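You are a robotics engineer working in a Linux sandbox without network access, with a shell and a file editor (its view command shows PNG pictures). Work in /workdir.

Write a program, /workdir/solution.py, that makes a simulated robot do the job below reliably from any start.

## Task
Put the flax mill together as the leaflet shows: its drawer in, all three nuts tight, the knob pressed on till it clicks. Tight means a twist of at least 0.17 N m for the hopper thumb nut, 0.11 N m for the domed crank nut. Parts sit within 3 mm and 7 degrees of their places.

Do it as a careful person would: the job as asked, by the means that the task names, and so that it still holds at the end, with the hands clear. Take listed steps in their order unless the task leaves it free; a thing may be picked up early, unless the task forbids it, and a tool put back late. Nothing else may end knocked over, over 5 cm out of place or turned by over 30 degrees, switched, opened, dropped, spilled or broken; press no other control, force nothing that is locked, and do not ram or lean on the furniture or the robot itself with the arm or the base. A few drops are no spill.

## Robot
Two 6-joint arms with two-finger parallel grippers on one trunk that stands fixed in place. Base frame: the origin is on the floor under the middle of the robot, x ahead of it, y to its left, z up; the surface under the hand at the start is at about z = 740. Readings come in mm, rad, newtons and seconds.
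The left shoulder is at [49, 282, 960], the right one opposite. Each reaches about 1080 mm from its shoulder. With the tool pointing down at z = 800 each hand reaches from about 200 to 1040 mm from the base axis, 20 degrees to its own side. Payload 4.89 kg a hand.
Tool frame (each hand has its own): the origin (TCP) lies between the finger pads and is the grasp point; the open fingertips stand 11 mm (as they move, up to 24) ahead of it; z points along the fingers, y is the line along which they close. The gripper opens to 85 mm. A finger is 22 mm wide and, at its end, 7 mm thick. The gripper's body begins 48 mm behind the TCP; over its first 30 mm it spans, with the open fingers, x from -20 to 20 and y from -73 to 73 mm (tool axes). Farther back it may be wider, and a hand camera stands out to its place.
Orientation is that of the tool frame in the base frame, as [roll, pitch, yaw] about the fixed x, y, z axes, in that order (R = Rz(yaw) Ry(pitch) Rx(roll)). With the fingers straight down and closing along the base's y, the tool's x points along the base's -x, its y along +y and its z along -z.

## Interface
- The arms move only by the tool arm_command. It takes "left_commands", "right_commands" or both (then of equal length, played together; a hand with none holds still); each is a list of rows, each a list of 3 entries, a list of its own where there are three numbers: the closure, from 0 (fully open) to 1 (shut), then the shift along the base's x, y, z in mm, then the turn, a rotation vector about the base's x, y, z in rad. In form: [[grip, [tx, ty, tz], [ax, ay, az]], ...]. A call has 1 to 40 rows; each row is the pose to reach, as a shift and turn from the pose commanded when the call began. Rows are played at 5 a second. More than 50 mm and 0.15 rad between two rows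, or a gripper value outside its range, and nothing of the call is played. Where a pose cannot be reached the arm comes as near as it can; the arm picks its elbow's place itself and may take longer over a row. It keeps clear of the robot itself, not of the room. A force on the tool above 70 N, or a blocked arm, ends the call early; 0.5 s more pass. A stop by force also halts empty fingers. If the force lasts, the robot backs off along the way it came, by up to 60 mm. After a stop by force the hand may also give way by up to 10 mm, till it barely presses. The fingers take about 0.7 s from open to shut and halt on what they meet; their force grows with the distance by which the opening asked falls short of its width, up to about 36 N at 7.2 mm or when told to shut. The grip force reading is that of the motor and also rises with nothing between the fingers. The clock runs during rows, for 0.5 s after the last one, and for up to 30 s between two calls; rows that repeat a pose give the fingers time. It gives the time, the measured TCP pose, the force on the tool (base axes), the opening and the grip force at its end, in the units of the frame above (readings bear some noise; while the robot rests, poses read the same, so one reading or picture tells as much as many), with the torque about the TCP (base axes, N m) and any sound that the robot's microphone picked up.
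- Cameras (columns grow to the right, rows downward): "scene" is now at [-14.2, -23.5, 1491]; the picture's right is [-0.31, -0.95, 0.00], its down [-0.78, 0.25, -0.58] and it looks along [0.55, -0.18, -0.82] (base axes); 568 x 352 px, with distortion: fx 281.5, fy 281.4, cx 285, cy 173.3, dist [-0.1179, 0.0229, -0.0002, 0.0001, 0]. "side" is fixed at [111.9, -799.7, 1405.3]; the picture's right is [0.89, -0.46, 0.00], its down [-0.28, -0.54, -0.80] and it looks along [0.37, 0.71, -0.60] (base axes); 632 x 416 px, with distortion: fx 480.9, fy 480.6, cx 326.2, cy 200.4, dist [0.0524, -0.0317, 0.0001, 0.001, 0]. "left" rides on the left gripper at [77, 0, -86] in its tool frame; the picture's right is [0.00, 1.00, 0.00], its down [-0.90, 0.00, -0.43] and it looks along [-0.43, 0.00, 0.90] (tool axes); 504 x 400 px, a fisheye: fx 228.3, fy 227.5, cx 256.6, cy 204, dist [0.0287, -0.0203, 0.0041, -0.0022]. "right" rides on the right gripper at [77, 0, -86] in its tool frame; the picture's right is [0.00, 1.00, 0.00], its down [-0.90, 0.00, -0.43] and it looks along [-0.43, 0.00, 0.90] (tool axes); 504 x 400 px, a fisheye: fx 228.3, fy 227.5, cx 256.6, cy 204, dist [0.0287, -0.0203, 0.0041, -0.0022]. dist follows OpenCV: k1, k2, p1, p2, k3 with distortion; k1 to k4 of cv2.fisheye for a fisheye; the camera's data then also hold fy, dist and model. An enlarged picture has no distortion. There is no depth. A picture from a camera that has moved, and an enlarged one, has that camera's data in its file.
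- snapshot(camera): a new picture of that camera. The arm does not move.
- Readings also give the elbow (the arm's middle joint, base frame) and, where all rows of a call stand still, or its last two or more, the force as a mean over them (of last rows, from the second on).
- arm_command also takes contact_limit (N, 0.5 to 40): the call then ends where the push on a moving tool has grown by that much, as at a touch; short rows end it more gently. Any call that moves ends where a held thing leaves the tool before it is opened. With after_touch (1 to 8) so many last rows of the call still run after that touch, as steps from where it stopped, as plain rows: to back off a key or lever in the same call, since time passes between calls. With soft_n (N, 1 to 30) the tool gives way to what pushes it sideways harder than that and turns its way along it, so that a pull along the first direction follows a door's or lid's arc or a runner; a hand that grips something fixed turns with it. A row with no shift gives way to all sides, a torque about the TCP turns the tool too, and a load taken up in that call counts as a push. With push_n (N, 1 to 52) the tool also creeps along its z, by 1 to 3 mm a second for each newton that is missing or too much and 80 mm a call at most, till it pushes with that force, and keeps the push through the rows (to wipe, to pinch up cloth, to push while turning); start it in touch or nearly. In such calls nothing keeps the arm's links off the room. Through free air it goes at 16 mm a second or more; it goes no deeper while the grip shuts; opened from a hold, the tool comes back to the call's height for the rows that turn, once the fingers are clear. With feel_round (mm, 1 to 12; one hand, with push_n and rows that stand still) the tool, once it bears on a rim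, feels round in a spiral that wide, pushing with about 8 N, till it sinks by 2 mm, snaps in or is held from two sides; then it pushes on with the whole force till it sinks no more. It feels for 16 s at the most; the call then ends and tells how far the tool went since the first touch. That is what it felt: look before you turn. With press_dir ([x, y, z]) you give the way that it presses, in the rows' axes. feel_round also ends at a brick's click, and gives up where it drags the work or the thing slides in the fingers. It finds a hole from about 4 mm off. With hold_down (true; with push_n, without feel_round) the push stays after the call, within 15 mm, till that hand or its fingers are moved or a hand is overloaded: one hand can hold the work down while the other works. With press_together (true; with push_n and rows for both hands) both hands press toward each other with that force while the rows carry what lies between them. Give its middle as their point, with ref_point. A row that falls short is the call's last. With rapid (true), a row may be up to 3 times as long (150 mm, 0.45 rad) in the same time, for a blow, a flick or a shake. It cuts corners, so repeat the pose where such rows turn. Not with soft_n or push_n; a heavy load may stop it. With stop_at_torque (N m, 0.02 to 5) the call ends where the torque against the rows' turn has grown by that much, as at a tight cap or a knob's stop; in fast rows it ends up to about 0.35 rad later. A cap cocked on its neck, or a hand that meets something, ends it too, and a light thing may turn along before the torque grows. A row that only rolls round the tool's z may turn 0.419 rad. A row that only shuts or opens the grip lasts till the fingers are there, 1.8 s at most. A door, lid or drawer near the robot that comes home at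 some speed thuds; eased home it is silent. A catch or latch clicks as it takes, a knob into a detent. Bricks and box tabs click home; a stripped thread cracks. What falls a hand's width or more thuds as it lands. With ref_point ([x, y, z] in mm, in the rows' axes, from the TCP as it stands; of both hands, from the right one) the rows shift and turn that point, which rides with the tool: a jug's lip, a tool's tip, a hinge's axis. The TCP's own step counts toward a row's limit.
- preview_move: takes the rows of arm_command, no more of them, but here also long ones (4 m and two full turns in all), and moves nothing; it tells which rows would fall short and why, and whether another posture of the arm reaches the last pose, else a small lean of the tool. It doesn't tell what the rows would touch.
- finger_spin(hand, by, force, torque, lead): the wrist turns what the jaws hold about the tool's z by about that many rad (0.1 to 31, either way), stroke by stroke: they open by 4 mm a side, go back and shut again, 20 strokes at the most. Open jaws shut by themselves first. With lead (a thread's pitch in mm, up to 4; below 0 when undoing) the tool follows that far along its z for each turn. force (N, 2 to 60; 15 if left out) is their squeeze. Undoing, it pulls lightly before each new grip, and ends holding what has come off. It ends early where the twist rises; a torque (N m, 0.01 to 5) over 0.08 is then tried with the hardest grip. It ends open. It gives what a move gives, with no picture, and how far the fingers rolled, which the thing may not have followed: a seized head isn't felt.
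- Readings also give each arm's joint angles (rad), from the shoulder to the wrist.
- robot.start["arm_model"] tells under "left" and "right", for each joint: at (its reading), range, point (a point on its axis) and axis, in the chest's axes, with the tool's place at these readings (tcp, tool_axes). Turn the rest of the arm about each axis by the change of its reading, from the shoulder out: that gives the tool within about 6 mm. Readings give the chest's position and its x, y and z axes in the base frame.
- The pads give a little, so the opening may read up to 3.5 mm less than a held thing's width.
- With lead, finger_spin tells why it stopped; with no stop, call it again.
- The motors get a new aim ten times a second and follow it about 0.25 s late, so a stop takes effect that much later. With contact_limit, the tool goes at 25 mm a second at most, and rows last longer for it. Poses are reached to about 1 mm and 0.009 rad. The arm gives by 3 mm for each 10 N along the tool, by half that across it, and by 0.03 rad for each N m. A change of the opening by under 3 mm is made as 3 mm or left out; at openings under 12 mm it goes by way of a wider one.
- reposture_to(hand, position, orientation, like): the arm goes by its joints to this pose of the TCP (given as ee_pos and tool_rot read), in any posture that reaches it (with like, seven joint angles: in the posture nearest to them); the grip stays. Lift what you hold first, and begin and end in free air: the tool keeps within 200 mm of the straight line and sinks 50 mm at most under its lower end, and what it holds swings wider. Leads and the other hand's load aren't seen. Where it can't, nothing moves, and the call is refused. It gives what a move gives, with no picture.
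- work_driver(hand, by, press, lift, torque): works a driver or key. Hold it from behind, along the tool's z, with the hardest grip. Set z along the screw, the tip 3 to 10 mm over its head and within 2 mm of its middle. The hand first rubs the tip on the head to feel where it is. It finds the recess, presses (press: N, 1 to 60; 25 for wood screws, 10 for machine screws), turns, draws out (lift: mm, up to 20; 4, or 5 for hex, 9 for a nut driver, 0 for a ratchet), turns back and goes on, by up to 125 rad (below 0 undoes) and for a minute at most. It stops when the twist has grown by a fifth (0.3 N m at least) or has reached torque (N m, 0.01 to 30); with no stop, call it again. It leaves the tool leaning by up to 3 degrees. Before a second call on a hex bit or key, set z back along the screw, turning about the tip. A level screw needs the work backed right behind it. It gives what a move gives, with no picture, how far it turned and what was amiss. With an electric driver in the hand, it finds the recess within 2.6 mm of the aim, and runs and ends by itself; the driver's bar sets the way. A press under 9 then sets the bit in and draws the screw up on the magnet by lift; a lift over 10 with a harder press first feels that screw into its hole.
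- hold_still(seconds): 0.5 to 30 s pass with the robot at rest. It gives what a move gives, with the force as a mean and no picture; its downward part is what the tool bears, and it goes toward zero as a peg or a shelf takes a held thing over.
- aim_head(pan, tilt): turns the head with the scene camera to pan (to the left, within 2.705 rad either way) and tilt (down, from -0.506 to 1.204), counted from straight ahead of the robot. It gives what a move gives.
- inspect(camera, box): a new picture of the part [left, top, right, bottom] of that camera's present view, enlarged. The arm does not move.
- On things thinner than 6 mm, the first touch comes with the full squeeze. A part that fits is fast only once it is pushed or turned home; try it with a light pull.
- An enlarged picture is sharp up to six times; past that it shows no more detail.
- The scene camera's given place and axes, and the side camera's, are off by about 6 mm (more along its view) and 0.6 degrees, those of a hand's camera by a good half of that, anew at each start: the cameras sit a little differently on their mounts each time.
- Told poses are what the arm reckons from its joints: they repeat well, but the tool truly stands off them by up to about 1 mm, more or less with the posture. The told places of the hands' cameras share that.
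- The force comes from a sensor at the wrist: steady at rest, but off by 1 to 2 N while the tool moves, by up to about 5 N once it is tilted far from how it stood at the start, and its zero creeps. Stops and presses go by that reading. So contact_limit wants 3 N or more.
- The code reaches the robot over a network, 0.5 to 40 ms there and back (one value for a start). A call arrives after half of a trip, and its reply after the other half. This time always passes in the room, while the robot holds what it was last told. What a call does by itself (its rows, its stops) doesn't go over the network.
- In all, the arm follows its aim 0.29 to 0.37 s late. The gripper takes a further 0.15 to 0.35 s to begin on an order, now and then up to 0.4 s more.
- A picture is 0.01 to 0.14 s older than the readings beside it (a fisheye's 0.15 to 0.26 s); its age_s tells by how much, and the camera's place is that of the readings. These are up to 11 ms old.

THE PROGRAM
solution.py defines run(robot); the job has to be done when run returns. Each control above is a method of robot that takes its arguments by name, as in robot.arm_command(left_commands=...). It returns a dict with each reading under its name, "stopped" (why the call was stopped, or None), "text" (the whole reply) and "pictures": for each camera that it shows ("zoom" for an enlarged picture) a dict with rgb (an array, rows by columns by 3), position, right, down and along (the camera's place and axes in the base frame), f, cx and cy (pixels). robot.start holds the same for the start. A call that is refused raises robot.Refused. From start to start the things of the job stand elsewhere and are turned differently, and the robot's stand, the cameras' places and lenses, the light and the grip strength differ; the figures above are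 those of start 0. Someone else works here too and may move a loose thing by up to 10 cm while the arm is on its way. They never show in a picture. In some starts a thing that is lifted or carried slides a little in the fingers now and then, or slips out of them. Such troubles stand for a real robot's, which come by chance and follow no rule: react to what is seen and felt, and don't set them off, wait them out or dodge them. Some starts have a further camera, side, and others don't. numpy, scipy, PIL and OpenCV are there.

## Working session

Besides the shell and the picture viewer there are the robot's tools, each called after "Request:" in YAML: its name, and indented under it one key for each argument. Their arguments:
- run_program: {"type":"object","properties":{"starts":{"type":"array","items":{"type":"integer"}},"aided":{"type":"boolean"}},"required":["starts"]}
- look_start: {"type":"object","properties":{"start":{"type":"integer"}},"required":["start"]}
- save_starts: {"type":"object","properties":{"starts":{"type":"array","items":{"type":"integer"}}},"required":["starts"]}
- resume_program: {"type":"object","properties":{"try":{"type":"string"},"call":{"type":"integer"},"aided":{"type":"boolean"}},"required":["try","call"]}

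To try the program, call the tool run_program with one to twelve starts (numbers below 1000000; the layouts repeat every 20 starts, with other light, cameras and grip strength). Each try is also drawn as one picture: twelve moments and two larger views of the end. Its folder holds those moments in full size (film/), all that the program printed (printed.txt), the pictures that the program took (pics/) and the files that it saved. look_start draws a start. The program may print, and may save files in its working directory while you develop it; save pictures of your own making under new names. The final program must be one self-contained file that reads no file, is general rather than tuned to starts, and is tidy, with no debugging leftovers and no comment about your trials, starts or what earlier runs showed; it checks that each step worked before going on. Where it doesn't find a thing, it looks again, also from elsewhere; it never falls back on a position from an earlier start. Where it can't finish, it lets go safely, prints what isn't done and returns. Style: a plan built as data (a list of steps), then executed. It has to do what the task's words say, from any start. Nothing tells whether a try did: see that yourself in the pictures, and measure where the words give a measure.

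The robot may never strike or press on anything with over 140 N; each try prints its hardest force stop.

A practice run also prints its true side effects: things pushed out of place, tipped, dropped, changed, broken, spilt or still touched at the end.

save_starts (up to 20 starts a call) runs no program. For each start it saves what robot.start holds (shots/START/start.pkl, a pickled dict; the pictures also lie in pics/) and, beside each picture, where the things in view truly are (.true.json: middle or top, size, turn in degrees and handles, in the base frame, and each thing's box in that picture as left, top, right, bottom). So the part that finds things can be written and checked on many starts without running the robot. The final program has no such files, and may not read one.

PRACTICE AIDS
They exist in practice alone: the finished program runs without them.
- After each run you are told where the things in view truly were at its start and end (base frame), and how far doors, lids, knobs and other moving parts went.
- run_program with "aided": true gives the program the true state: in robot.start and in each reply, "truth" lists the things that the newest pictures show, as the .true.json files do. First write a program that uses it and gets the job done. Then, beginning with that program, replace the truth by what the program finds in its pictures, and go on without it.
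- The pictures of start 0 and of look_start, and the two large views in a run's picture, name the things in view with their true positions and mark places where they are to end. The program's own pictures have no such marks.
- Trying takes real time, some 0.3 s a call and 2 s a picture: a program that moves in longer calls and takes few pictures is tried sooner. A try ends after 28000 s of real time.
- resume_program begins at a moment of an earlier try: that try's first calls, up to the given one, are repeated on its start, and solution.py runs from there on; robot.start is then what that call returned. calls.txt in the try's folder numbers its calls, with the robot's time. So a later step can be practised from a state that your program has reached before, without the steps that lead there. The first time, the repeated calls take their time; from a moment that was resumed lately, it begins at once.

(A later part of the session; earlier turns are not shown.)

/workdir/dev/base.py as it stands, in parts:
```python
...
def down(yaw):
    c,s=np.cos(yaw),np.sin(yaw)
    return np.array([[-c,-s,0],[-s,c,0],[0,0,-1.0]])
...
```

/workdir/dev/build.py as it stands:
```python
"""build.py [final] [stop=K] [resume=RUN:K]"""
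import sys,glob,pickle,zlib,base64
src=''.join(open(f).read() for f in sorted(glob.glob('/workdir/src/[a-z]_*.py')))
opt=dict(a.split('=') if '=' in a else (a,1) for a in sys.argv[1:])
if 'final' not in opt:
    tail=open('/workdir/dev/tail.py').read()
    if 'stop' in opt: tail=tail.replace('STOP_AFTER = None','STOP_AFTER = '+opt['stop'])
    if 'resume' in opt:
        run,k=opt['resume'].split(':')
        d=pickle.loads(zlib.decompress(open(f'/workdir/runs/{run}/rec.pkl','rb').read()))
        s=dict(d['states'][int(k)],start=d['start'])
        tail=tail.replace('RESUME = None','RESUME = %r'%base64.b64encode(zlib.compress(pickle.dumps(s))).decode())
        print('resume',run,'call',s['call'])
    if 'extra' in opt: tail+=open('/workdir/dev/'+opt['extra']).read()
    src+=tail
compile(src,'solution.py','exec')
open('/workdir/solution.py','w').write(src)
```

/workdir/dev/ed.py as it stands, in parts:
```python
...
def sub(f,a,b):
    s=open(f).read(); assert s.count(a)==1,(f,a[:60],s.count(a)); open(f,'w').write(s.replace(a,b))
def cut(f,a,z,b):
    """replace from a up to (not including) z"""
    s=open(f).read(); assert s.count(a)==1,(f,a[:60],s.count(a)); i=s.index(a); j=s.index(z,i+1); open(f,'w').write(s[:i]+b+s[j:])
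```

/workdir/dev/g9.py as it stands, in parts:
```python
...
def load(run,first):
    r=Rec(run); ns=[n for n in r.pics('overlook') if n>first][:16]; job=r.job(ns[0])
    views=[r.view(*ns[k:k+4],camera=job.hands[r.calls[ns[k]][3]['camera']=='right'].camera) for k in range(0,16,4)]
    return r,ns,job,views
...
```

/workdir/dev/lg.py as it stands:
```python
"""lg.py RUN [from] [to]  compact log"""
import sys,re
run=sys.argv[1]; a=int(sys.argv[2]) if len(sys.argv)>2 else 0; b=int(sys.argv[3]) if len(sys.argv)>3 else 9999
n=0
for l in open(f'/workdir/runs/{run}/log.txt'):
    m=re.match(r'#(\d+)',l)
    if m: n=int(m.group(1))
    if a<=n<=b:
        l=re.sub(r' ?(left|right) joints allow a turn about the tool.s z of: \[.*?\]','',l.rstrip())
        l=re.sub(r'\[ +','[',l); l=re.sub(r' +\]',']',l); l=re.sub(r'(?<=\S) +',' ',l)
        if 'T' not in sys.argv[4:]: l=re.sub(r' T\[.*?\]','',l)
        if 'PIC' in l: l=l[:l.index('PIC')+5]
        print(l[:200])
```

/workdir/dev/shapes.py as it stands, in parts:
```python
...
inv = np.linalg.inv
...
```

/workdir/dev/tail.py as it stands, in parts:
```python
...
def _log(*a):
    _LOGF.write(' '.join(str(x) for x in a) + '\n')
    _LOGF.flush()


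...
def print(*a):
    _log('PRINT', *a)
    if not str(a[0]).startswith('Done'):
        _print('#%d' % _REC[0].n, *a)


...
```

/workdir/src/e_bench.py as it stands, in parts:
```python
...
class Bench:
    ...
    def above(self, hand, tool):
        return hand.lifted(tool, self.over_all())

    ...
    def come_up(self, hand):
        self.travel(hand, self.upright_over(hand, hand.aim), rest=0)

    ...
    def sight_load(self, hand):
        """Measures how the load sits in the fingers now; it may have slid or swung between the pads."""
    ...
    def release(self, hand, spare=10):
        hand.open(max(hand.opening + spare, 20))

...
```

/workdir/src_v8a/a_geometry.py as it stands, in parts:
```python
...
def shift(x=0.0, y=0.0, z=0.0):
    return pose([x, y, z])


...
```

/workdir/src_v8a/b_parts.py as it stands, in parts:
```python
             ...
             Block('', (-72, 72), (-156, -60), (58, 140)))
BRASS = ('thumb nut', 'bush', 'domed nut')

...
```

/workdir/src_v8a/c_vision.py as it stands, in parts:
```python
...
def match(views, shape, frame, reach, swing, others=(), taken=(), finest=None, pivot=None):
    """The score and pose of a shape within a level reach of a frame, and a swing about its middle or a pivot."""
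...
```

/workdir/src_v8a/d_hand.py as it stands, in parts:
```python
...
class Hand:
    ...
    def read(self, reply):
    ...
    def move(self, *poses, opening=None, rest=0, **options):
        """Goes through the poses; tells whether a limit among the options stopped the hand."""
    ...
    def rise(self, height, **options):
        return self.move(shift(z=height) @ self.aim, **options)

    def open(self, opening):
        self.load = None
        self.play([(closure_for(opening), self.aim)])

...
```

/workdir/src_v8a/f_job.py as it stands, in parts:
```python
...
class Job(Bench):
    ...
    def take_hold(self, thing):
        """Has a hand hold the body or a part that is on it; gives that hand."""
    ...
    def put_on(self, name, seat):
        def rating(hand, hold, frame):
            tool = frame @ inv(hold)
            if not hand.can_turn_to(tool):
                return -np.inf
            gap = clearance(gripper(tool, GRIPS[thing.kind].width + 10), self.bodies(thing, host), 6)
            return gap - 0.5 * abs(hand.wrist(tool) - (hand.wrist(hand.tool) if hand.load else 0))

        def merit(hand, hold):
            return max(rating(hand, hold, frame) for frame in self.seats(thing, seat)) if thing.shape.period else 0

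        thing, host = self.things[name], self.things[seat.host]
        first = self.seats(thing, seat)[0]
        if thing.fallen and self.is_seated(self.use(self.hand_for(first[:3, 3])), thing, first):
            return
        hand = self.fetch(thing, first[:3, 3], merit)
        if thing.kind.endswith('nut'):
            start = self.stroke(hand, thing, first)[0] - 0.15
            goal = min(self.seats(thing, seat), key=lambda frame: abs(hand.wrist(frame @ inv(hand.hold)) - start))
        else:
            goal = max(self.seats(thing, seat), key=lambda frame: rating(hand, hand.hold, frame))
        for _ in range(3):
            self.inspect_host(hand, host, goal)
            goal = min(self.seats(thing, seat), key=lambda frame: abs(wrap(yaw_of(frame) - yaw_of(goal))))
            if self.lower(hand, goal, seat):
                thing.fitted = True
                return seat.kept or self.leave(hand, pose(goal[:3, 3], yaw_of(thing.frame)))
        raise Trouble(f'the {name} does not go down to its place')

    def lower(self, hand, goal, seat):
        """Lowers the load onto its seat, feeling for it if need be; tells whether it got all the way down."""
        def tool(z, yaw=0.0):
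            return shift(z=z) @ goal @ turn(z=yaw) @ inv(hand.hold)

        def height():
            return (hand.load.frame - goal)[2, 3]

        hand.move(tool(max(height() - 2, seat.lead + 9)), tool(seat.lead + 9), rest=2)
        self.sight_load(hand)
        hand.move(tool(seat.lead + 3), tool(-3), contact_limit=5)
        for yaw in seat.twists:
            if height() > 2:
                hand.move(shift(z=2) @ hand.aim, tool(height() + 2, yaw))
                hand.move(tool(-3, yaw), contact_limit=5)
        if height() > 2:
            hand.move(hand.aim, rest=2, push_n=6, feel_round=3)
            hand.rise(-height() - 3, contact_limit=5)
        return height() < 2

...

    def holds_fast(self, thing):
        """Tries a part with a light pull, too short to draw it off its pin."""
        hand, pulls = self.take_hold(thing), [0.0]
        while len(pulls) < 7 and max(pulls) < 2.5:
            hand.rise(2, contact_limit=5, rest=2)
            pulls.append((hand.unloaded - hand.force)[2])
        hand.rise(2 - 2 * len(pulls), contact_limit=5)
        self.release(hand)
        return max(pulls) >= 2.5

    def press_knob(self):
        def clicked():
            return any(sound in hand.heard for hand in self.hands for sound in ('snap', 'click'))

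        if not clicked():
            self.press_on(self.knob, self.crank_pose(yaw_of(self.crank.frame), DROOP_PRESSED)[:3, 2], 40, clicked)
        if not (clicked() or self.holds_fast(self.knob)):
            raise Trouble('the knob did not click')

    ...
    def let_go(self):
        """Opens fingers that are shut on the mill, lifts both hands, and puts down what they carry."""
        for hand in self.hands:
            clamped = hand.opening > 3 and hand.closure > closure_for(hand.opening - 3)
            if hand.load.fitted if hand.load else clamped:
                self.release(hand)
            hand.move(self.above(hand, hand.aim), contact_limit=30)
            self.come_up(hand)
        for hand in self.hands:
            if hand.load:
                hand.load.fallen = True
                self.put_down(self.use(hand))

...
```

```bash
cd /workdir/runs && python3 - <<'E'
import glob,re,collections,numpy as np
d=collections.defaultdict(list)
for f in sorted(glob.glob('03[28]_*/log.txt')):
    for l in open(f):
        m=re.match(r'\s+= sight_load (?:None )?([a-z ]+) \[.*? t([\d.]+) ERR \[(.*?)\]',l)
        if m:
            e=[float(x) for x in m.group(3).split()]
            d[m.group(1)].append((e[2],np.hypot(e[0],e[1]),float(m.group(2)),f[:11]))
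for k,v in d.items():
    a=np.array([x[:3] for x in v])
    print(k,len(v),'z mean %.2f sd %.2f max %.1f'%(a[:,0].mean(),a[:,0].std(),abs(a[:,0]).max()),'lat mean %.2f max %.1f'%(a[:,1].mean(),a[:,1].max()),[ (x[0],x[2],x[3]) for x in v if abs(x[0])>1.0])
E
grep -l feel_ro 03[28]_*/log.txt | while read f; do echo $f; grep -B3 feel_ro $f | grep -E "sight_load [a-z]|feel_ro" | cut -c1-200; done
```

```text
slid 107 z mean 0.29 sd 1.38 max 10.8 lat mean 1.02 max 2.6 [(5.6, 3.7, '032_start52'), (-1.3, 5.4, '032_start54'), (-2.8, 0.7, '032_start55'), (10.8, 7.2, '032_start55'), (2.5, 0.7, '032_start55'), (5.7, 0.3, '032_start56')]
drawer 12 z mean 0.75 sd 1.42 max 5.2 lat mean 1.13 max 2.2 [(5.2, 4.2, '038_start70'), (1.4, 0.3, '038_start79')]
ring 12 z mean 0.43 sd 0.57 max 1.7 lat mean 1.20 max 2.0 [(1.7, 0.2, '038_start61'), (1.2, 0.1, '038_start70')]
spindle 13 z mean -0.46 sd 1.56 max 3.6 lat mean 2.03 max 9.3 [(-1.1, 0.4, '038_start68'), (3.0, 0.0, '038_start69'), (-3.1, 7.5, '038_start70'), (-3.6, 2.9, '038_start70')]
hopper 12 z mean -0.16 sd 0.96 max 3.2 lat mean 1.04 max 2.0 [(-3.2, 0.6, '038_start70')]
thumb nut 24 z mean 0.08 sd 0.59 max 2.0 lat mean 0.78 max 1.7 [(1.1, 0.2, '038_start65'), (-2.0, 3.0, '038_start68')]
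bush 12 z mean 0.06 sd 0.38 max 0.6 lat mean 0.94 max 1.7 []
cover 12 z mean 0.21 sd 0.38 max 0.9 lat mean 0.77 max 1.8 []
collar 12 z mean 0.07 sd 0.22 max 0.4 lat mean 0.83 max 2.0 []
crank 13 z mean 1.02 sd 2.37 max 7.7 lat mean 1.55 max 2.2 [(5.1, 0.3, '038_start70'), (7.7, 6.1, '038_start79')]
domed nut 13 z mean 0.93 sd 1.28 max 4.1 lat mean 1.10 max 3.0 [(2.1, 1.6, '038_start60'), (1.7, 0.3, '038_start68'), (4.1, 7.2, '038_start69'), (2.6, 0.3, '038_start69')]
knob 11 z mean 0.07 sd 0.13 max 0.2 lat mean 1.13 max 2.0 []
032_start51/log.txt
   = sight_load slid [ 0.1 48.2] bush [586.8  89.5 921.7] y46.3 t0.3 ERR [0.8 0.5 0.7] y0.0 tt0 HOLD [ 1.3  0.1 25.5]
#356 t637 lower R3 [586.7  89.9 897. ] y47 o21.3 F[-1.1  0.   0.6] T[ 0.07 -0.19 -0.01] push_n=6 feel_ro=3 the right tool went since the first touch: [-0.7, -1.0, 0.0] | STOP 3 (right): it sank and be
032_start52/log.txt
   = sight_load slid [ 0.  49.8] thumb nut [411.8  32.9 847.7] y50.1 t0.0 ERR [-0.2 -0.1  0.7] y0.0 tt1 HOLD [-0.2  0.1 21.2]
#281 t460 lower R3 [412.4  32.1 860.2] y49 o22.3 F[-0.3 -0.5  0.9] T[ 0.    0.03 -0.03] push_n=6 feel_ro=3 the right tool went since the first touch: [-0.1, -0.6, -0.3] | STOP 3 (right): it sank and b
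032_start54/log.txt
   = sight_load slid [ 0.1 37.9] knob [368.2  12.8 922.7] y54.2 t0.1 ERR [-0.8 -1.2 -0.3] y0.0 tt0 HOLD [-1.   0.  22.5]
#477 t827 lower R3 [368.    8.2 930. ] y54 o27.6 F[-1.1 -1.8  6.7] T[ 0.03  0.02 -0.02] push_n=6 feel_ro=3 the right tool went since the first touch: [-0.7, -4.7, -4.8]
032_start55/log.txt
#200 t281 lower R3 [529.8 -64.4 854.6] y61 o42.3 F[-0.6  0.3 -1.3] T[-0.02 -0.11  0.  ] push_n=6 feel_ro=3 the right tool went since the first touch: [-2.6, -3.0, -0.6] | STOP 3 (right): it sank and b
#220 t306 lower R3 [533.5 -71.7 853.8] y62 o42.3 F[3.  1.  1.5] T[-0.06 -0.18  0.02] push_n=6 feel_ro=3 the right tool went since the first touch: [1.4, -9.1, -0.4]
#240 t327 lower R3 [531.9 -70.1 853.5] y61 o42.3 F[ 0.8 -0.2  4. ] T[-0.08 -0.29  0.  ] push_n=6 feel_ro=3 the right tool went since the first touch: [-0.1, -7.4, -0.2]
032_start56/log.txt
   = sight_load slid [ 0.  36.8] knob [491.4 -66.  923.3] y-43.3 t0.3 ERR [-1.6  0.   0.3] y0.0 tt0 HOLD [-1.2  0.2 20.7]
#427 t755 lower L3 [489.2 -63.3 929.6] y-43 o28.1 F[ 0.3 -1.8  4.4] T[0.24 0.05 0.02] push_n=6 feel_ro=3 the left tool went since the first touch: [-2.4, 1.5, -5.5] | STOP 3 (left): it sank and bears 
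032_start57/log.txt
   = sight_load slid [ 0.  44.5] thumb nut [575.9  19.9 847.9] y122.3 t0.3 ERR [-0.1 -0.1 -0.1] y0.0 tt1 HOLD [ 0.8 -0.4 21.1]
#228 t362 lower R3 [575.3  21.8 860.4] y122 o22.9 F[-0.6 -0.1  0.5] T[ 0.01 -0.03  0.01] push_n=6 feel_ro=3 the right tool went since the first touch: [-0.1, -0.2, -5.6] | STOP 3 (right): it sank and 
032_start58/log.txt
   = sight_load slid [ 0.  53.2] cover [569.4 -15.5 921.2] y45.2 t0.3 ERR [-0.6  0.5  0.2] y0.0 tt0 HOLD [-0.6  0.4 16.3]
#299 t526 lower R3 [569.9 -15.1 893. ] y45 o57.7 F[-1.3 -3.   1.2] T[ 0.18  0.07 -0.01] push_n=6 feel_ro=3 the right tool went since the first touch: [0.5, 2.3, -0.1] | STOP 3 (right): it sank and bea
038_start60/log.txt
   = sight_load domed nut [ 578.  -112.   923.1] y170.7 t1.6 ERR [ 1.  -0.   2.1] y0.0 tt0 HOLD [-0.3  0.4 18.1]
#363 t639 lower R3 [ 578.8 -113.2  935.2] y171 o23.7 F[-0.7  1.9  6. ] T[-0.02  0.25  0.03] push_n=6 feel_ro=3 the right tool went since the first touch: [1.8, -1.4, -0.4]
038_start61/log.txt
#194 t291 lower L3 [516.6  79.9 844.2] y-31 o42.4 F[-0.4  0.   0. ] T[ 0.02 -0.06  0.03] push_n=6 feel_ro=3 the left tool went since the first touch: [0.7, 0.9, -10.8] | STOP 3 (left): it sank and bea
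038_start62/log.txt
   = sight_load thumb nut [ 532.5 -108.4  847.4] y110.3 t0.1 ERR [0.5 0.6 0.4] y0.0 tt1 HOLD [-0.   0.6 21.4]
#272 t440 lower R3 [ 531.  -109.4  860.6] y109 o22.4 F[-0.3  0.3 -0.8] T[-0.03  0.   -0.03] push_n=6 feel_ro=3 the right tool went since the first touch: [-0.1, -0.4, -0.4] | STOP 3 (right): it sank a
038_start64/log.txt
   = sight_load thumb nut [ 434.2 -190.9  848.3] y36.9 t0.4 ERR [0.2 0.1 0.3] y0.0 tt2 HOLD [-0.3  0.2 22.4]
#252 t400 lower R3 [ 433.9 -190.6  860.3] y37 o22.7 F[-1.   0.6  0.5] T[-0.08 -0.1  -0.01] push_n=6 feel_ro=3 the right tool went since the first touch: [-0.6, 0.0, -5.7] | STOP 3 (right): it sank and
038_start65/log.txt
   = sight_load thumb nut [263.2  -0.6 848.1] y4.9 t0.2 ERR [ 0.2 -0.6  1.1] y0.0 tt1 HOLD [ 1.   0.5 21.2]
#285 t477 lower R3 [262.8  -1.5 860.2] y5 o22.9 F[-1.2  0.2  0.3] T[-0.02 -0.12  0.  ] push_n=6 feel_ro=3 the right tool went since the first touch: [-0.7, -0.9, -0.3] | STOP 3 (right): it sank and be
038_start68/log.txt
   = sight_load domed nut [462.3 -46.4 922.7] y-176.7 t0.3 ERR [ 1.3 -1.4  1.7] y0.0 tt0 HOLD [-0.6 -0.5 17.5]
#438 t735 lower R3 [460.9 -45.1 934.5] y-176 o23.9 F[ 2.3 -2.4  6.7] T[-0.19  0.    0.  ] push_n=6 feel_ro=3 the right tool went since the first touch: [0.1, 0.0, -0.5]
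038_start69/log.txt
   = sight_load spindle [707.  -11.4 839. ] y-33.6 t0.0 ERR [0.  0.6 3. ] y5.4 tt0 HOLD [-0.3 -0.6 59.8]
#138 t193 lower R3 [708.3 -13.6 919.2] y-39 o6.7 F[0.4 1.6 5.2] T[0.   0.02 0.02] push_n=6 feel_ro=3 the right tool went since the first touch: [0.7, -2.6, -0.9]
   = sight_load thumb nut [704.9  52.5 847.9] y122.5 t0.2 ERR [-0.1 -0.5 -0.1] y0.0 tt1 HOLD [ 1.  -0.1 20.6]
#192 t264 lower L3 [703.7  55.8 860.3] y122 o22.9 F[ 0.1 -0.3  0.4] T[-0.01  0.01  0.  ] push_n=6 feel_ro=3 the left tool went since the first touch: [-0.5, 0.6, -5.5] | STOP 3 (left): it sank and bea
   = sight_load domed nut [707.   -9.8 920.1] y-178.2 t7.2 ERR [3.  0.2 4.1] y0.0 tt4 HOLD [-1.1  0.2 22.6]
#376 t660 lower R3 [711.5 -12.9 938.5] y-178 o23.5 F[-3.6  6.3  5. ] T[ 0.13  0.19 -0.03] push_n=6 feel_ro=3 the right tool went since the first touch: [3.9, -3.4, -0.8]
   = sight_load domed nut [707.4 -11.6 920.6] y-179.2 t0.3 ERR [1.4 0.4 2.6] y0.0 tt1 HOLD [-0.1  0.4 21.9]
#389 t688 lower R3 [711.2 -13.1 937.8] y-180 o23.5 F[-1.5  2.   7. ] T[0.02 0.19 0.02] push_n=6 feel_ro=3 the right tool went since the first touch: [1.9, -1.7, -0.7]
038_start70/log.txt
   = sight_load spindle [542.6 -47.7 831.9] y-43.3 t7.5 ERR [-7.4 -5.7 -3.1] y4.7 tt0 HOLD [ 0.2 -0.1 61.1]
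#154 t217 lower R3 [548.2 -43.8 940.6] y42 o6.8 F[-1.3 -0.3  5. ] T[ 0.05  0.03 -0.01] push_n=6 feel_ro=3 the right tool went since the first touch: [1.9, 1.5, -0.9]
   = sight_load hopper [548.3 -43.  913.8] y-141.0 t0.6 ERR [-1.7 -1.  -3.2] y-0.0 tt0 HOLD [-1.  -0.  31.9]
#192 t270 lower L3 [551.6 -41.1 878. ] y-141 o55.9 F[ 0.1  0.  -2.6] T[0.02 0.07 0.  ] push_n=6 feel_ro=3 the left tool went since the first touch: [-0.9, -1.5, -19.0] | STOP 3 (left): it sank and bea
038_start79/log.txt
#377 t649 lower L3 [370.4 154.6 922.7] y101 o13.7 F[-2.3  0.   5.2] T[0.05 0.18 0.1 ] push_n=6 feel_ro=3 the left tool went since the first touch: [0.0, 0.5, -0.5]
```

```bash
cd /workdir/dev && python3 lg.py 038_start69 362 420 | cut -c1-230; echo; python3 lg.py 038_start68 428 448 | cut -c1-230
```

```text
#362 t623 pick>grab R4 [588.7 -295.6 767.2] y-60 o37.6 F[0.2 0. -0.1] contact=5
#363 t624 pick>grab>open R1 [588.7 -295.6 767.3] y-60 o23.5 F[0.2 0.1 0.1]
#364 t624 pick>look_at_load PIC r
      match domed nut 0.46 moved [-0.7 -0.3 0.]
   = pick True score 0.47 domed nut [588.7 -295.4 740.] y-59.9 t0.0 ERR [0.7 0.6 -0.] y0.0 tt0 HOLD [0. -0.8 18.3]
#366 t633 inspect_host>travel R40 [625.2 -23.7 953.7] y174 o23.5 F[0.5 0. -0.7]
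#367 t635 inspect_host>travel R3 [626.3 -14.4 953.9] y-178 o23.5 F[0.2 -0.4 -0.9]
#368 t635 inspect_host>sight_mill PIC r
      match mill 0.36 moved [0.6 0.6 0.]
      match mill 0.36 moved [0.6 0.6 0.]
   = sight_mill body [706.4 -11.1 740.] y-88.0 t0.0 ERR [0.4 0.9 -0.] y0.0 tt0
#369 t635 cpu4 inspect_host PIC r
      match spindle 0.35 moved [-1.6 1.4 0.]
   = inspect_host spindle [704.9 -9.7 808.] y-34.3 t0.2 ERR [-1.1 1.3 -0.] y1.7 tt1
#371 t641 lower R7 [705.1 -9.8 948.6] y-178 o23.5 F[0.3 -0.2 -0.6]
#372 t641 lower>sight_load>look_at_load PIC r
   = sight_load domed nut [707. -9.8 920.1] y-178.2 t7.2 ERR [3. 0.2 4.1] y0.0 tt4 HOLD [-1.1 0.2 22.6]
#374 t643 lower R4 [708. -9.5 939.4] y-178 o23.5 F[0.9 0. -1.4] contact=5 STOP 4 (right): TOUCH
#376 t660 lower R3 [711.5 -12.9 938.5] y-178 o23.5 F[-3.6 6.3 5.] push_n=6 feel_ro=3 the right tool went since the first touch: [3.9, -3.4, -0.8]
#378 t661 lower>rise R1 [711.5 -13. 938.6] y-178 o23.5 F[-2.1 3.3 0.4] contact=5 STOP 1 (right): TOUCH
#380 t663 inspect_host>travel R6 [707.9 -11.8 954.1] y-178 o23.5 F[1.2 -0.2 -3.2]
#381 t663 inspect_host>sight_mill PIC r
      match mill 0.33 moved [0.6 -0.7 0.]
      match mill 0.34 moved [0.6 -0.9 0.]
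   = sight_mill body [707. -11.9 740.] y-89.0 t0.0 ERR [0. 1.1 -0.] y-0.0 tt0
#382 t663 cpu3 inspect_host PIC r
      match spindle 0.03 moved [1.2 0.4 0.]
   = inspect_host spindle [706.7 -10.1 808.] y-35.3 t0.2 ERR [0.7 1.9 -15.] y-1.3 tt1
#384 t669 lower R6 [708.8 -11.4 948.7] y-179 o23.5 F[0.3 -0.3 -2.5]
#385 t669 lower>sight_load>look_at_load PIC r
   = sight_load domed nut [707.4 -11.6 920.6] y-179.2 t0.3 ERR [1.4 0.4 2.6] y0.0 tt1 HOLD [-0.1 0.4 21.9]
#387 t671 lower R4 [709.2 -11.2 938.7] y-179 o23.5 F[0.5 -0.5 0.5] contact=5 STOP 4 (right): TOUCH
#389 t688 lower R3 [711.2 -13.1 937.8] y-180 o23.5 F[-1.5 2. 7.] push_n=6 feel_ro=3 the right tool went since the first touch: [1.9, -1.7, -0.7]
#391 t689 lower>rise R1 [711.1 -13. 937.9] y-180 o23.5 F[-0.2 1. 0.3] contact=5 STOP 1 (right): TOUCH
PRINT Done: start the domed nut.
STEP 15 tighten the domed nut
#393 t693 tighten_on_crank>travel L14 [607.4 62.6 958.5] y-37 o35.7 F[1.4 1.9 0.]
#395 t696 tighten_on_crank L2 [642.8 36.7 903.6] y-37 o35.7 F[1.3 1.8 0.2] contact=6
#397 t700 tighten_on_crank>tighten>catch_thread R14 [707.7 -14.4 937.7] y66 o23.5 F[-3.5 -0.6 0.3] stop_at=0.12
#398 t702 tighten_on_crank>tighten>catch_thread>open R1 [707.6 -14.4 937.7] y66 o31.5 F[0.7 0.1 -0.1]
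#400 t703 tighten_on_crank>tighten>catch_thread R1 [709.7 -13. 937.7] y66 o31.5 F[0.5 0.5 -0.3]
#401 t713 tighten_on_crank>tighten>spin R38 [708.2 -13.6 936.9] y-15 o23.9 F[-5.4 -2.3 2.7] stop_at=0.11
#402 t721 tighten_on_crank>tighten>spin R21 [707.8 -13.6 935.4] y-15 o24.4 F[-5.5 -0.6 1.3] stop_at=0.11
#403 t728 tighten_on_crank>tighten>spin R21 [707.6 -13.8 936.5] y-15 o23.9 F[-5.1 -1. 2.] stop_at=0.11
#404 t736 tighten_on_crank>tighten>spin R21 [706.9 -13.9 934.3] y-15 o24.4 F[-5.2 -0.6 0.7] stop_at=0.11
#405 t743 tighten_on_crank>tighten>spin R21 [707.5 -13.8 934.9] y-15 o24.4 F[-3.2 -2. 2.1] stop_at=0.11
#406 t749 tighten_on_crank>tighten>spin R21 [707.4 -13.9 934.2] y-15 o23.9 F[-0.2 -3.1 0.4] stop_at=0.11
#407 t755 tighten_on_crank>tighten>spin R21 [707.3 -14.4 933.3] y-15 o24.4 F[-2. -3.1 0.4] stop_at=0.11
#408 t761 tighten_on_crank>tighten>spin R21 [707.2 -14.6 933.] y-15 o23.9 F[-0.4 -3.3 0.1] stop_at=0.11
#409 t768 tighten_on_crank>tighten>spin R21 [706.7 -15. 932.1] y-15 o23.9 F[-2.4 -1.5 0.7] stop_at=0.11
#410 t773 tighten_on_crank>tighten>spin R21 [706.3 -14.1 932.2] y74 o23.9 F[-1.3 1.3 0.] stop_at=0.11 STOP 19 (right): the torque grew by the amount asked; the commanded pose is now the measured one
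#411 t777 tighten_on_crank>tighten>pull_tight R8 [706.9 -14.3 932.1] y-177 o24.4 F[0.6 -0.1 -0.1]
#412 t778 tighten_on_crank>tighten>pull_tight R2 [706.8 -14.5 932.1] y177 o24.4 F[0.7 -0.6 0.]
#413 t779 tighten_on_crank>tighten>pull_tight R2 [706.7 -15.1 932.1] y172 o24.4 F[-1. -1.6 -0.4]
#414 t780 tighten_on_crank>tighten>pull_tight R2 [707. -14.9 932.2] y169 o23.9 F[-0.4 -3.3 -0.1]
#415 t781 tighten_on_crank>tighten>pull_tight R2 [706.8 -15.3 932.3] y166 o23.9 F[0.1 -2.1 -0.3]
#416 t782 tighten_on_crank>tighten>pull_tight R2 [707. -14.9 932.3] y163 o23.9 F[-0.2 -3.7 -0.2]
#417 t783 tighten_on_crank>tighten>open R1 [707. -14.4 932.3] y163 o32.8 F[0.4 0. -0.1]
#419 t787 tighten_on_crank L2 [608.3 63.1 958.2] y-37 o35.7 F[1.4 1.9 -0.1] contact=15
PRINT Done: tighten the domed nut.
STEP 16 set the knob on its pin

#429 t710 inspect_host>travel R34 [426.5 -49.1 953.8] y-177 o23.9 F[1. -0.3 -0.5]
#430 t710 inspect_host>sight_mill PIC r
      match mill 0.31 moved [-0.6 1.3 0.]
      match mill 0.31 moved [-0.6 1.2 0.]
   = sight_mill body [461.3 -46.2 740.] y-86.5 t0.0 ERR [0.3 -1.2 -0.] y0.5 tt0
#431 t710 cpu4 inspect_host PIC r
      match spindle 0.34 moved [0.8 0. 0.]
   = inspect_host spindle [461. -46.1 808.] y41.3 t0.1 ERR [0. -1.1 -0.] y1.3 tt0
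#433 t716 lower R6 [461.6 -45.5 947.5] y-177 o23.9 F[0.5 -0.2 -0.5]
#434 t716 lower>sight_load>look_at_load PIC r
   = sight_load domed nut [462.3 -46.4 922.7] y-176.7 t0.3 ERR [1.3 -1.4 1.7] y0.0 tt0 HOLD [-0.6 -0.5 17.5]
#436 t718 lower R4 [461.1 -45.2 935.] y-176 o23.9 F[0.1 -0.2 0.7] contact=5 STOP 4 (right): TOUCH
#438 t735 lower R3 [460.9 -45.1 934.5] y-176 o23.9 F[2.3 -2.4 6.7] push_n=6 feel_ro=3 the right tool went since the first touch: [0.1, 0.0, -0.5]
#440 t736 lower>rise R1 [460.7 -44.7 934.5] y-176 o23.9 F[3.1 -0.9 0.5] contact=5 STOP 1 (right): TOUCH
PRINT Done: start the domed nut.
STEP 15 tighten the domed nut
#442 t740 tighten_on_crank>travel L14 [381.9 49.9 958.8] y-50 o35.6 F[2.1 1.3 -0.7]
#444 t743 tighten_on_crank L2 [409.6 15.9 903.6] y-51 o35.6 F[1.9 0.8 -0.5] contact=6
#446 t747 tighten_on_crank>tighten>catch_thread R14 [460.9 -45.4 934.] y69 o23.9 F[0.2 0. -0.2] stop_at=0.12
#447 t748 tighten_on_crank>tighten>catch_thread>open R1 [460.9 -45.4 934.] y69 o30.7 F[0.4 0.2 -0.1]
```

```bash
cd /workdir && grep -h "holds_fast" runs/03[3-8]_*/log.txt | cut -c1-160 | head -40; cat dev/ed.py; cat dev/x_pull.py; cat dev/x_drop.py | head -40
```

```text
#517 t894 pull>holds_fast>take_hold>park>travel R18 [ 399.6 -499.9 1089.7] y0 o37.7 F[-1.2  0.5 -0.1] T[-0.08 -0.17 -0.01] 
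#520 t898 pull>holds_fast>take_hold>travel L12 [622.4 133.4 972.2] y-58 o42.1 F[ 0.3  0.6 -0.6] T[-0.09  0.03  0.03] 
#521 t898 pull>holds_fast>take_hold>sight_mill PIC l [108, 109, 299, 300]
#523 t904 pull>holds_fast>take_hold L4 [602.3 162.9 961.6] y-59 o42.1 F[ 0.3  0.4 -0.6] T[-0.04  0.04  0.03] 
#525 t906 pull>holds_fast>take_hold>grab L4 [602.1 162.9 936.3] y-59 o42.1 F[0.8 0.4 0. ] T[-0.04  0.12  0.03] contact=5 
#526 t908 pull>holds_fast>take_hold>grab>open L1 [602.1 162.9 936.3] y-59 o28.1 F[0.9 0.7 0.3] T[-0.07  0.15  0.02] 
#528 t909 pull>holds_fast>rise L3 [602.1 162.9 938.1] y-59 o28.1 F[ 0.8  1.  -0.6] T[-0.12  0.12  0.03] contact=5 
#530 t911 pull>holds_fast>rise L3 [602.  162.9 940.2] y-59 o28.1 F[ 0.7  0.3 -1. ] T[-0.02  0.1   0.03] contact=5 
#532 t912 pull>holds_fast>rise L3 [602.1 162.9 942.2] y-59 o28.1 F[ 1.2  0.7 -0.6] T[-0.07  0.17  0.01] contact=5 
#534 t913 pull>holds_fast>rise L3 [602.  163.1 944. ] y-59 o28.1 F[ 1.3  0.5 -0.6] T[-0.03  0.19  0.01] contact=5 
#536 t914 pull>holds_fast>rise L3 [601.9 163.2 946.2] y-59 o28.1 F[ 0.8  0.9 -0.8] T[-0.09  0.12  0.03] contact=5 
#538 t916 pull>holds_fast>rise L3 [601.9 163.  948.1] y-59 o28.1 F[ 0.7  0.7 -1. ] T[-0.06  0.09  0.03] contact=5 
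#540 t917 pull>holds_fast>rise L1 [601.8 163.  936.4] y-59 o28.1 F[ 0.2  0.5 -0.5] T[-0.07  0.05  0.03] contact=5 
#541 t918 pull>holds_fast>release>open L1 [601.9 163.  936.3] y-59 o38.7 F[ 0.5  0.6 -0.4] T[-0.09  0.07  0.03] 
#517 t925 pull>holds_fast>take_hold>park>travel R18 [ 399.1 -501.9 1083.1] y0 o38.0 F[-0.9 -0.8  0.1] T[ 0.12 -0.13  0.  ] 
#518 t926 pull>holds_fast>take_hold>park>travel R1 [ 400.7 -499.9 1090.7] y0 o38.0 F[-1.3 -0.8 -0.2] T[ 0.12 -0.2  -0.02] 
#521 t930 pull>holds_fast>take_hold>travel L12 [621.9 133.3 972.1] y-58 o42.1 F[ 0.1  0.7 -0.4] T[-0.1   0.02  0.05] 
#522 t930 pull>holds_fast>take_hold>sight_mill PIC l [108, 108, 300, 300]
#524 t936 pull>holds_fast>take_hold L4 [602.5 163.2 961.3] y-59 o42.1 F[ 0.7  1.  -0.2] T[-0.14  0.1   0.03] 
#526 t938 pull>holds_fast>take_hold>grab L4 [603.4 163.1 936.7] y-59 o42.1 F[ 0.7  1.  -0.5] T[-0.13  0.1   0.02] contact=5 
#527 t940 pull>holds_fast>take_hold>grab>open L1 [603.4 163.2 936.8] y-59 o28.1 F[ 0.3  1.3 -0.4] T[-0.09  0.    0.05] 
#529 t941 pull>holds_fast>rise L3 [603.6 163.1 937.5] y-59 o28.1 F[ 0.6  0.7 -2. ] T[-0.04  0.03  0.04] contact=5 
#531 t943 pull>holds_fast>rise L3 [603.4 163.1 939.6] y-59 o28.1 F[ 0.7  0.5 -2.5] T[-0.07  0.05  0.05] contact=5 
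#533 t944 pull>holds_fast>rise L3 [603.4 162.8 941.2] y-59 o28.1 F[ 0.7 -0.7 -3. ] T[-0.04  0.    0.07] contact=5 
#535 t945 pull>holds_fast>rise L1 [603.  163.2 936.9] y-59 o28.1 F[0.9 2.4 1.1] T[-0.13  0.08  0.03] contact=5 
#536 t946 pull>holds_fast>release>open L1 [603.1 163.2 935.8] y-59 o37.7 F[ 0.7  1.2 -0.5] T[-0.16  0.11  0.02] 
#583 t976 press_knob>holds_fast>take_hold>travel L6 [619.2 133.5 969.2] y-59 o41.6 F[ 0.6  0.8 -1. ] T[-0.12  0.1   0.03] 
#584 t976 press_knob>holds_fast>take_hold>sight_mill PIC l [109, 110, 302, 303]
#586 t982 press_knob>holds_fast>take_hold L4 [601.8 163.2 959.2] y-59 o41.6 F[ 0.3  0.7 -0.7] T[-0.1   0.05  0.04] 
#588 t984 press_knob>holds_fast>take_hold>grab L4 [601.7 162.9 934.6] y-59 o41.6 F[ 0.4  1.1 -0.5] T[-0.16  0.07  0.03] contact=5 
#589 t986 press_knob>holds_fast>take_hold>grab>open L1 [601.7 163.  934.7] y-59 o28.1 F[ 0.6  1.5 -0.2] T[-0.14  0.04  0.05] 
#591 t987 press_knob>holds_fast>rise L3 [601.5 163.1 936.3] y-59 o28.1 F[ 0.7  0.3 -2.1] T[-0.01  0.08  0.03] contact=5 
#593 t988 press_knob>holds_fast>rise L3 [601.6 163.  938.3] y-59 o28.1 F[ 1.1  0.  -3. ] T[-0.02  0.1   0.05] contact=5 
#595 t989 press_knob>holds_fast>rise L1 [601.7 163.3 936.1] y-59 o28.1 F[0.  1.5 1.4] T[-0.16  0.1   0.  ] contact=5 
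#596 t991 press_knob>holds_fast>release>open L1 [601.9 163.  935.1] y-59 o37.7 F[ 0.6  0.8 -0.7] T[-0.12  0.11  0.03] 
A,B,C,D,E,F=[f'/workdir/src/{x}.py' for x in ('a_geometry','b_parts','c_vision','d_hand','e_bench','f_job')]
T='/workdir/dev/tail.py'
def sub(f,a,b):
    s=open(f).read(); assert s.count(a)==1,(f,a[:60],s.count(a)); open(f,'w').write(s.replace(a,b))
def cut(f,a,z,b):
    """replace from a up to (not including) z"""
    s=open(f).read(); assert s.count(a)==1,(f,a[:60],s.count(a)); i=s.index(a); j=s.index(z,i+1); open(f,'w').write(s[:i]+b+s[j:])

def pull(job):
    for h in job.hands:
        h.aim = h.tool
        h.unloaded = h.force
    _print('fast', job.holds_fast(job.knob), [c[4]['right_ft_force'] for c in _CALLS[-18:] if c[1] == 'arm_command'])
    _print([[(x['centre'][2], x.get('tilt')) for x in c[4]['truth'] if x['name'] in ('crank knob', 'mill crank')] for c in _CALLS[-18:] if c[1] == 'arm_command'])


PLAN = PLAN[:18] + [Step('pull', pull)] + PLAN[18:]
ATTEMPTS = 1

import random


def _true_tilt(job, hand, thing):
    hand.look(thing.middle, 60)
    ts = _TRUTH.get(thing.kind)
    return min(ts[1], key=lambda t: norm(np.array(t['centre']) - thing.middle))['tilt']


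def drop(job, name, state):
    thing = job.things[name]
    rnd = random.Random(int(job.body.frame[0, 3] * 100) + len(name) * 7 + ord(name[0]))
    if not state:
        hand = job.fetch(thing, job.body.middle, lambda hand, hold: 0)
        tool, = job.first_reached(hand, zip(job.free_spots(hand)))
        pitch = rnd.uniform(0.5, 0.95) * rnd.choice((-1, 1))
        goal = hand.lifted(tool @ turn(y=pitch), TABLE + rnd.uniform(15, 70))
        if not (hand.can_work_at(goal) and job.first_reached(hand, [(goal,)])):
            goal = hand.lifted(tool @ turn(y=-pitch), TABLE + rnd.uniform(15, 70))
        job.travel(hand, job.above(hand, tool))
        job.travel(hand, job.above(hand, goal))
        hand.move(job.cleared(hand, goal))
        state.append(1)
        hand.open(hand.opening + 25)
        thing.frame, thing.fallen = None, True
        hand.move(job.above(hand, hand.aim), rest=3)
        raise Trouble('DROPPED ' + name)
    hand = job.fetch(thing, job.body.middle, lambda hand, hold: 0)
    _print('RESULT', name, 'tilt', _true_tilt(job, hand, thing))
    job.put_down(hand)


PLAN = PLAN[:1] + [Step('drop ' + n, drop, (n, [])) for n in ('domed nut', 'thumb nut', 'bush', 'knob', 'collar', 'cover', 'ring', 'spindle', 'crank', 'hopper', 'drawer')]
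ATTEMPTS = 6
_run0 = _run


def _run(robot):
    job = Job(robot)
```

```bash
cd /workdir/dev && python3 - <<'E'
from ed import *
sub(F,'''        def height():
            return (hand.load.frame - goal)[2, 3]

        hand.move(tool(max(height() - 2, seat.lead + 9)), tool(seat.lead + 9), rest=2)
        self.sight_load(hand)
''','''        def height():
            return (hand.load.frame - goal)[2, 3]

        def is_down():
            if height() > 2 and self.resists(hand, 1.3 if hand.load.kind in NUTS else 7):
                hand.hold = inv(hand.tool) @ shift(z=-height()) @ hand.load.frame
                hand.load.frame = hand.tool @ hand.hold
            return height() < 2

        hand.move(tool(max(height() - 2, seat.lead + 9)), tool(seat.lead + 9), rest=2)
        hand.tare = hand.force
        self.sight_load(hand)
''')
sub(F,'''        if height() > 2:
            hand.move(hand.aim, rest=2, push_n=6, feel_round=3)
            hand.rise(-height() - 3, contact_limit=5)
        return height() < 2
''','''        if not is_down():
            hand.move(hand.aim, rest=2, push_n=6, feel_round=3)
            hand.rise(-height() - 3, contact_limit=5)
        return is_down()

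    def resists(self, hand, force):
        """Tries the load with a pull too short to draw it off a pin, and lets it down again."""
        start, pulls = hand.aim, [0.0]
        while len(pulls) < 7 and max(pulls) < force:
            hand.rise(2, contact_limit=5, rest=2)
            pulls.append((hand.tare - hand.force)[2])
        hand.move(start, contact_limit=5)
        return max(pulls) >= force
''')
sub(F,'''        """Lowers the load onto its seat, feeling for it if need be; tells whether it got all the way down."""
''','''        """Lowers the load onto its seat, feeling for it if need be; tells whether it got all the way down.

        A load that seems too high but does not lift off again has slid in the fingers, and is on its seat."""
''')
cut(F,'    def holds_fast(self','    def press_knob','''    def holds_fast(self, thing):
        hand = self.take_hold(thing)
        fast = self.resists(hand, 2.5)
        self.release(hand)
        return fast

''')
sub(F,"if thing.kind.endswith('nut'):","if thing.kind in NUTS:")
sub(B,"BRASS = ('thumb nut', 'bush', 'domed nut')","NUTS = ('thumb nut', 'domed nut')\nBRASS = (*NUTS, 'bush')")
sub(F,'''            hand.move(self.above(hand, hand.aim), contact_limit=30)
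            self.come_up(hand)
''','''            if hand.load and hand.move(self.above(hand, hand.aim), contact_limit=8):
                hand.load.fallen = True
                self.release(hand)
            hand.move(self.above(hand, hand.aim), contact_limit=30)
            self.come_up(hand)
''')
sub(F,'''"""Opens fingers that are shut on the mill, lifts both hands, and puts down what they carry."""''','''"""Opens fingers that are shut on the mill or on something stuck, lifts the hands, puts loads down."""''')
import re
for f in (D,E,F,'/workdir/dev/x_pull.py'):
    s=open(f).read(); open(f,'w').write(s.replace('.unloaded','.tare'))
E
grep -n "BRASS" ../src/*.py | cut -c1-150; python3 build.py resume=038_start60:14 stop=15
```

```text
../src/b_parts.py:89:BRASS = (*NUTS, 'bush')
../src/e_bench.py:226:            if thing.kind not in BRASS:
../src/e_bench.py:229:        brass = [t for t in missing if t.kind in BRASS]
../src/e_bench.py:329:        if thing.kind in BRASS and reach > 5:
../src/e_bench.py:334:            truly = max([thing] + [t for t in self.loose() if t.kind in BRASS and t.kind != thing.kind], key=merit)
resume 038_start60 call 340
```

Request:
resume_program:
  try: "038_start60"
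  call: 340
  aided: true

```text
start 60: the program ran to its end; ended at 713 s after 49 calls; force stops 0; side effects: none; picture: runs/039_start60/film.png
truly, at the start (base frame, mm): mill body middle [581.0, -113.0, 789.0], turned 111.0 degrees; burr ring middle [439.0, -99.0, 751.0], turned 149.0 degrees; burr spindle middle [714.0, 132.0, 792.0], turned 139.0 degrees; mill hopper middle [624.0, 77.0, 766.0], turned -89.0 degrees; flanged bush middle [409.0, -244.0, 751.0], turned -62.0 degrees; hopper cover middle [449.0, -457.0, 744.0], turned -62.0 degrees; spacer collar middle [401.0, 0.0, 745.0], turned 43.0 degrees; mill crank middle [639.0, -257.0, 752.0], turned -149.0 degrees; meal drawer middle [482.0, 165.0, 761.0], turned -62.0 degrees; hopper thumb nut middle [518.0, 19.0, 747.0], turned -58.0 degrees; hopper thumb nut middle [551.0, -262.0, 747.0], turned -152.0 degrees; domed crank nut middle [489.0, -349.0, 749.0], turned -130.0 degrees; crank knob middle [677.0, -381.0, 756.0], turned 52.0 degrees; leaflet middle [864.0, -155.0, 873.0], turned -90.0 degrees
truly, at the end (base frame, mm): mill body middle [579.0, -113.0, 789.0], turned 111.0 degrees; burr ring middle [579.0, -114.0, 819.0], turned 111.0 degrees; burr spindle middle [579.0, -113.0, 860.0], turned 122.0 degrees; mill hopper middle [579.0, -113.0, 846.0], turned -69.0 degrees; flanged bush middle [578.0, -113.0, 871.0], turned -55.0 degrees; hopper cover middle [578.0, -114.0, 876.0], turned -11.0 degrees; spacer collar middle [578.0, -113.0, 887.0], turned 20.0 degrees; mill crank middle [555.0, -84.0, 903.0], turned 129.0 degrees; meal drawer middle [597.0, -106.0, 773.0], turned 111.0 degrees; hopper thumb nut middle [603.0, -175.0, 833.0], turned 146.0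 degrees; hopper thumb nut middle [555.0, -52.0, 833.0], turned -156.0 degrees; domed crank nut middle [578.0, -112.0, 911.0], turned 42.0 degrees; crank knob middle [677.0, -381.0, 756.0], turned 52.0 degrees; leaflet middle [864.0, -155.0, 873.0], turned -90.0 degrees
last step 15 calls 389 clock 712.8 MB 172
```

```bash
cd /workdir/dev && python3 lg.py 039_start60 352 385 | cut -c1-200
```

```text
#352 t605 pick>look_at_load PIC r
      match domed nut 0.44 moved [-0.6 0.3 0.]
   = pick True score 0.47 domed nut [488.9 -347.6 740.] y-14.9 t0.0 ERR [-0.1 1.4 -0.] y0.0 tt0 HOLD [-0.1 -1. 18.]
#354 t614 inspect_host>travel R36 [499.4 -99.2 954.2] y171 o23.7 F[0.5 -0.2 -1.1]
#355 t614 inspect_host>sight_mill PIC r
      match mill 0.34 moved [1.2 0.6 0.]
      match mill 0.34 moved [1.2 0.7 0.]
   = sight_mill body [578.3 -112. 740.] y110.7 t0.0 ERR [-0.7 1. -0.] y-0.3 tt0
#356 t614 cpu3 inspect_host PIC r
      match spindle 0.42 moved [-1.8 -0.6 0.]
   = inspect_host spindle [577.5 -112.1 808.] y-45.8 t0.2 ERR [-1.5 0.9 0.] y-1.8 tt1
#358 t619 lower R7 [577.8 -111.8 947.9] y171 o23.7 F[0.4 0.1 0.4]
#359 t619 lower>sight_load>look_at_load PIC r
   = sight_load domed nut [577.4 -112.1 920.8] y170.7 t0.3 ERR [0.4 0.9 0.8] y0.0 tt1 HOLD [-0.6 1.3 18.9]
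#361 t621 lower R4 [578.2 -111.6 935.6] y171 o23.7 F[0.6 0.3 1.3] contact=5 STOP 4 (right): TOUCH
PRINT Done: start the domed nut.
STEP 15 tighten the domed nut
#363 t625 tighten_on_crank>travel L15 [488.7 -26.2 958.3] y-44 o35.6 F[-0.7 1.8 -0.2]
#365 t628 tighten_on_crank L2 [520.2 -56.3 903.6] y-44 o35.6 F[-1. 2.4 -0.2] contact=6
#367 t632 tighten_on_crank>tighten>catch_thread R14 [578.2 -112.8 934.9] y56 o23.7 F[0.7 -0.8 0.5] stop_at=0.12
#368 t634 tighten_on_crank>tighten>catch_thread>open R1 [578.2 -112.8 934.9] y56 o31.5 F[0.2 -0.2 0.3]
#370 t635 tighten_on_crank>tighten>catch_thread R1 [578.2 -112.8 934.9] y56 o31.5 F[0. -0.4 0.5]
#371 t645 tighten_on_crank>tighten>spin R38 [577.9 -112.3 934.4] y-15 o23.7 F[-0.1 1.1 0.8] stop_at=0.11
#372 t651 tighten_on_crank>tighten>spin R21 [578. -112.7 933.9] y-15 o23.7 F[0.2 -0.2 0.2] stop_at=0.11
#373 t657 tighten_on_crank>tighten>spin R21 [577.7 -112.3 933.1] y-15 o23.7 F[-0.1 0.4 0.] stop_at=0.11
#374 t663 tighten_on_crank>tighten>spin R21 [577.8 -112.1 932.5] y-15 o23.9 F[-0.4 0.2 0.3] stop_at=0.11
#375 t669 tighten_on_crank>tighten>spin R21 [577.5 -112.1 932.4] y-15 o23.7 F[0. 0.7 0.3] stop_at=0.11
#376 t675 tighten_on_crank>tighten>spin R21 [577.6 -112.2 931.5] y-15 o23.9 F[0.9 0. 1.] stop_at=0.11
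#377 t681 tighten_on_crank>tighten>spin R21 [577.5 -112.1 931.] y-15 o23.2 F[1. 0.4 0.] stop_at=0.11
#378 t688 tighten_on_crank>tighten>spin R21 [578. -111.9 930.7] y-15 o23.9 F[1. 0.1 0.5] stop_at=0.11
#379 t694 tighten_on_crank>tighten>spin R21 [578. -112. 929.7] y-15 o23.7 F[0.5 -0.2 0.2] stop_at=0.11
#380 t700 tighten_on_crank>tighten>spin R21 [578. -111.8 930.] y54 o23.7 F[0.6 0.9 0.] stop_at=0.11 STOP 20 (right): the torque grew by the amount asked; the commanded pose is now the measured one
#381 t703 tighten_on_crank>tighten>pull_tight R9 [578.3 -111.8 930.2] y176 o23.7 F[0.3 0.4 -0.2]
#382 t704 tighten_on_crank>tighten>pull_tight R2 [578.2 -111.8 930.2] y170 o23.7 F[-0.6 0.1 -0.2]
#383 t705 tighten_on_crank>tighten>pull_tight R2 [578.2 -111.9 930.1] y165 o23.7 F[-0.6 0.1 0.5]
#384 t706 tighten_on_crank>tighten>pull_tight R2 [578.1 -112. 930.2] y162 o23.7 F[-1.1 -0.5 -0.7]
#385 t707 tighten_on_crank>tighten>pull_tight R2 [578.1 -112.2 930.2] y159 o23.7 F[0. -1.1 0.8]
```

```bash
cd /workdir/dev && cat > x_hold.py <<'E'

_sl = Job.sight_load
_ERRS = {'thumb nut': [(0, 0, 3.5), (2.6, 0, 0)], 'domed nut': DOMED, 'collar': [(0, 0, 3.5)], 'crank': [(0, 0, 3.5)]}


def _sight_load(self, hand):
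    _sl(self, hand)
    errs = _ERRS.get(hand.load.kind)
    if errs:
        e = errs.pop(0)
        hand.load.frame = shift(*e) @ hand.load.frame
        hand.hold = inv(hand.tool) @ hand.load.frame
        _log('INJECT', e)


Job.sight_load = _sight_load
E
sed -i 's/DOMED/[(0, 0, 3.5)]/' x_hold.py; python3 build.py resume=038_start60:6 stop=15 extra=x_hold.py
```

```text
resume 038_start60 call 163
```

Request:
resume_program:
  try: "038_start60"
  call: 163
  aided: true

```text
start 60: the program ran to its end; ended at 986 s after 495 calls; force stops 0; side effects: none; picture: runs/040_start60/film.png
truly, at the start (base frame, mm): mill body middle [581.0, -113.0, 789.0], turned 111.0 degrees; burr ring middle [439.0, -99.0, 751.0], turned 149.0 degrees; burr spindle middle [714.0, 132.0, 792.0], turned 139.0 degrees; mill hopper middle [624.0, 77.0, 766.0], turned -89.0 degrees; flanged bush middle [409.0, -244.0, 751.0], turned -62.0 degrees; hopper cover middle [449.0, -457.0, 744.0], turned -62.0 degrees; spacer collar middle [401.0, 0.0, 745.0], turned 43.0 degrees; mill crank middle [639.0, -257.0, 752.0], turned -149.0 degrees; meal drawer middle [482.0, 165.0, 761.0], turned -62.0 degrees; hopper thumb nut middle [518.0, 19.0, 747.0], turned -58.0 degrees; hopper thumb nut middle [551.0, -262.0, 747.0], turned -152.0 degrees; domed crank nut middle [489.0, -349.0, 749.0], turned -130.0 degrees; crank knob middle [677.0, -381.0, 756.0], turned 52.0 degrees; leaflet middle [864.0, -155.0, 873.0], turned -90.0 degrees
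truly, at the end (base frame, mm): mill body middle [588.0, -132.0, 789.0], turned 109.0 degrees; burr ring middle [589.0, -132.0, 819.0], turned 109.0 degrees; burr spindle middle [587.0, -132.0, 860.0], turned 149.0 degrees; mill hopper middle [588.0, -133.0, 846.0], turned -71.0 degrees; flanged bush middle [587.0, -133.0, 871.0], turned -57.0 degrees; hopper cover middle [588.0, -133.0, 876.0], turned -28.0 degrees; spacer collar middle [587.0, -133.0, 887.0], turned 13.0 degrees; mill crank middle [553.0, -117.0, 903.0], turned 155.0 degrees; meal drawer middle [608.0, -126.0, 773.0], turned 109.0 degrees; hopper thumb nut middle [610.0, -194.0, 833.0], turned 170.0 degrees; hopper thumb nut middle [566.0, -69.0, 833.0], turned 113.0 degrees; domed crank nut middle [586.0, -133.0, 911.0], turned 56.0 degrees; crank knob middle [677.0, -381.0, 756.0], turned 52.0 degrees; leaflet middle [864.0, -155.0, 873.0], turned -90.0 degrees
#220 Trying to start the first thumb nut: the mill is not where it was.
last step 15 calls 658 clock 986.0 MB 229
```

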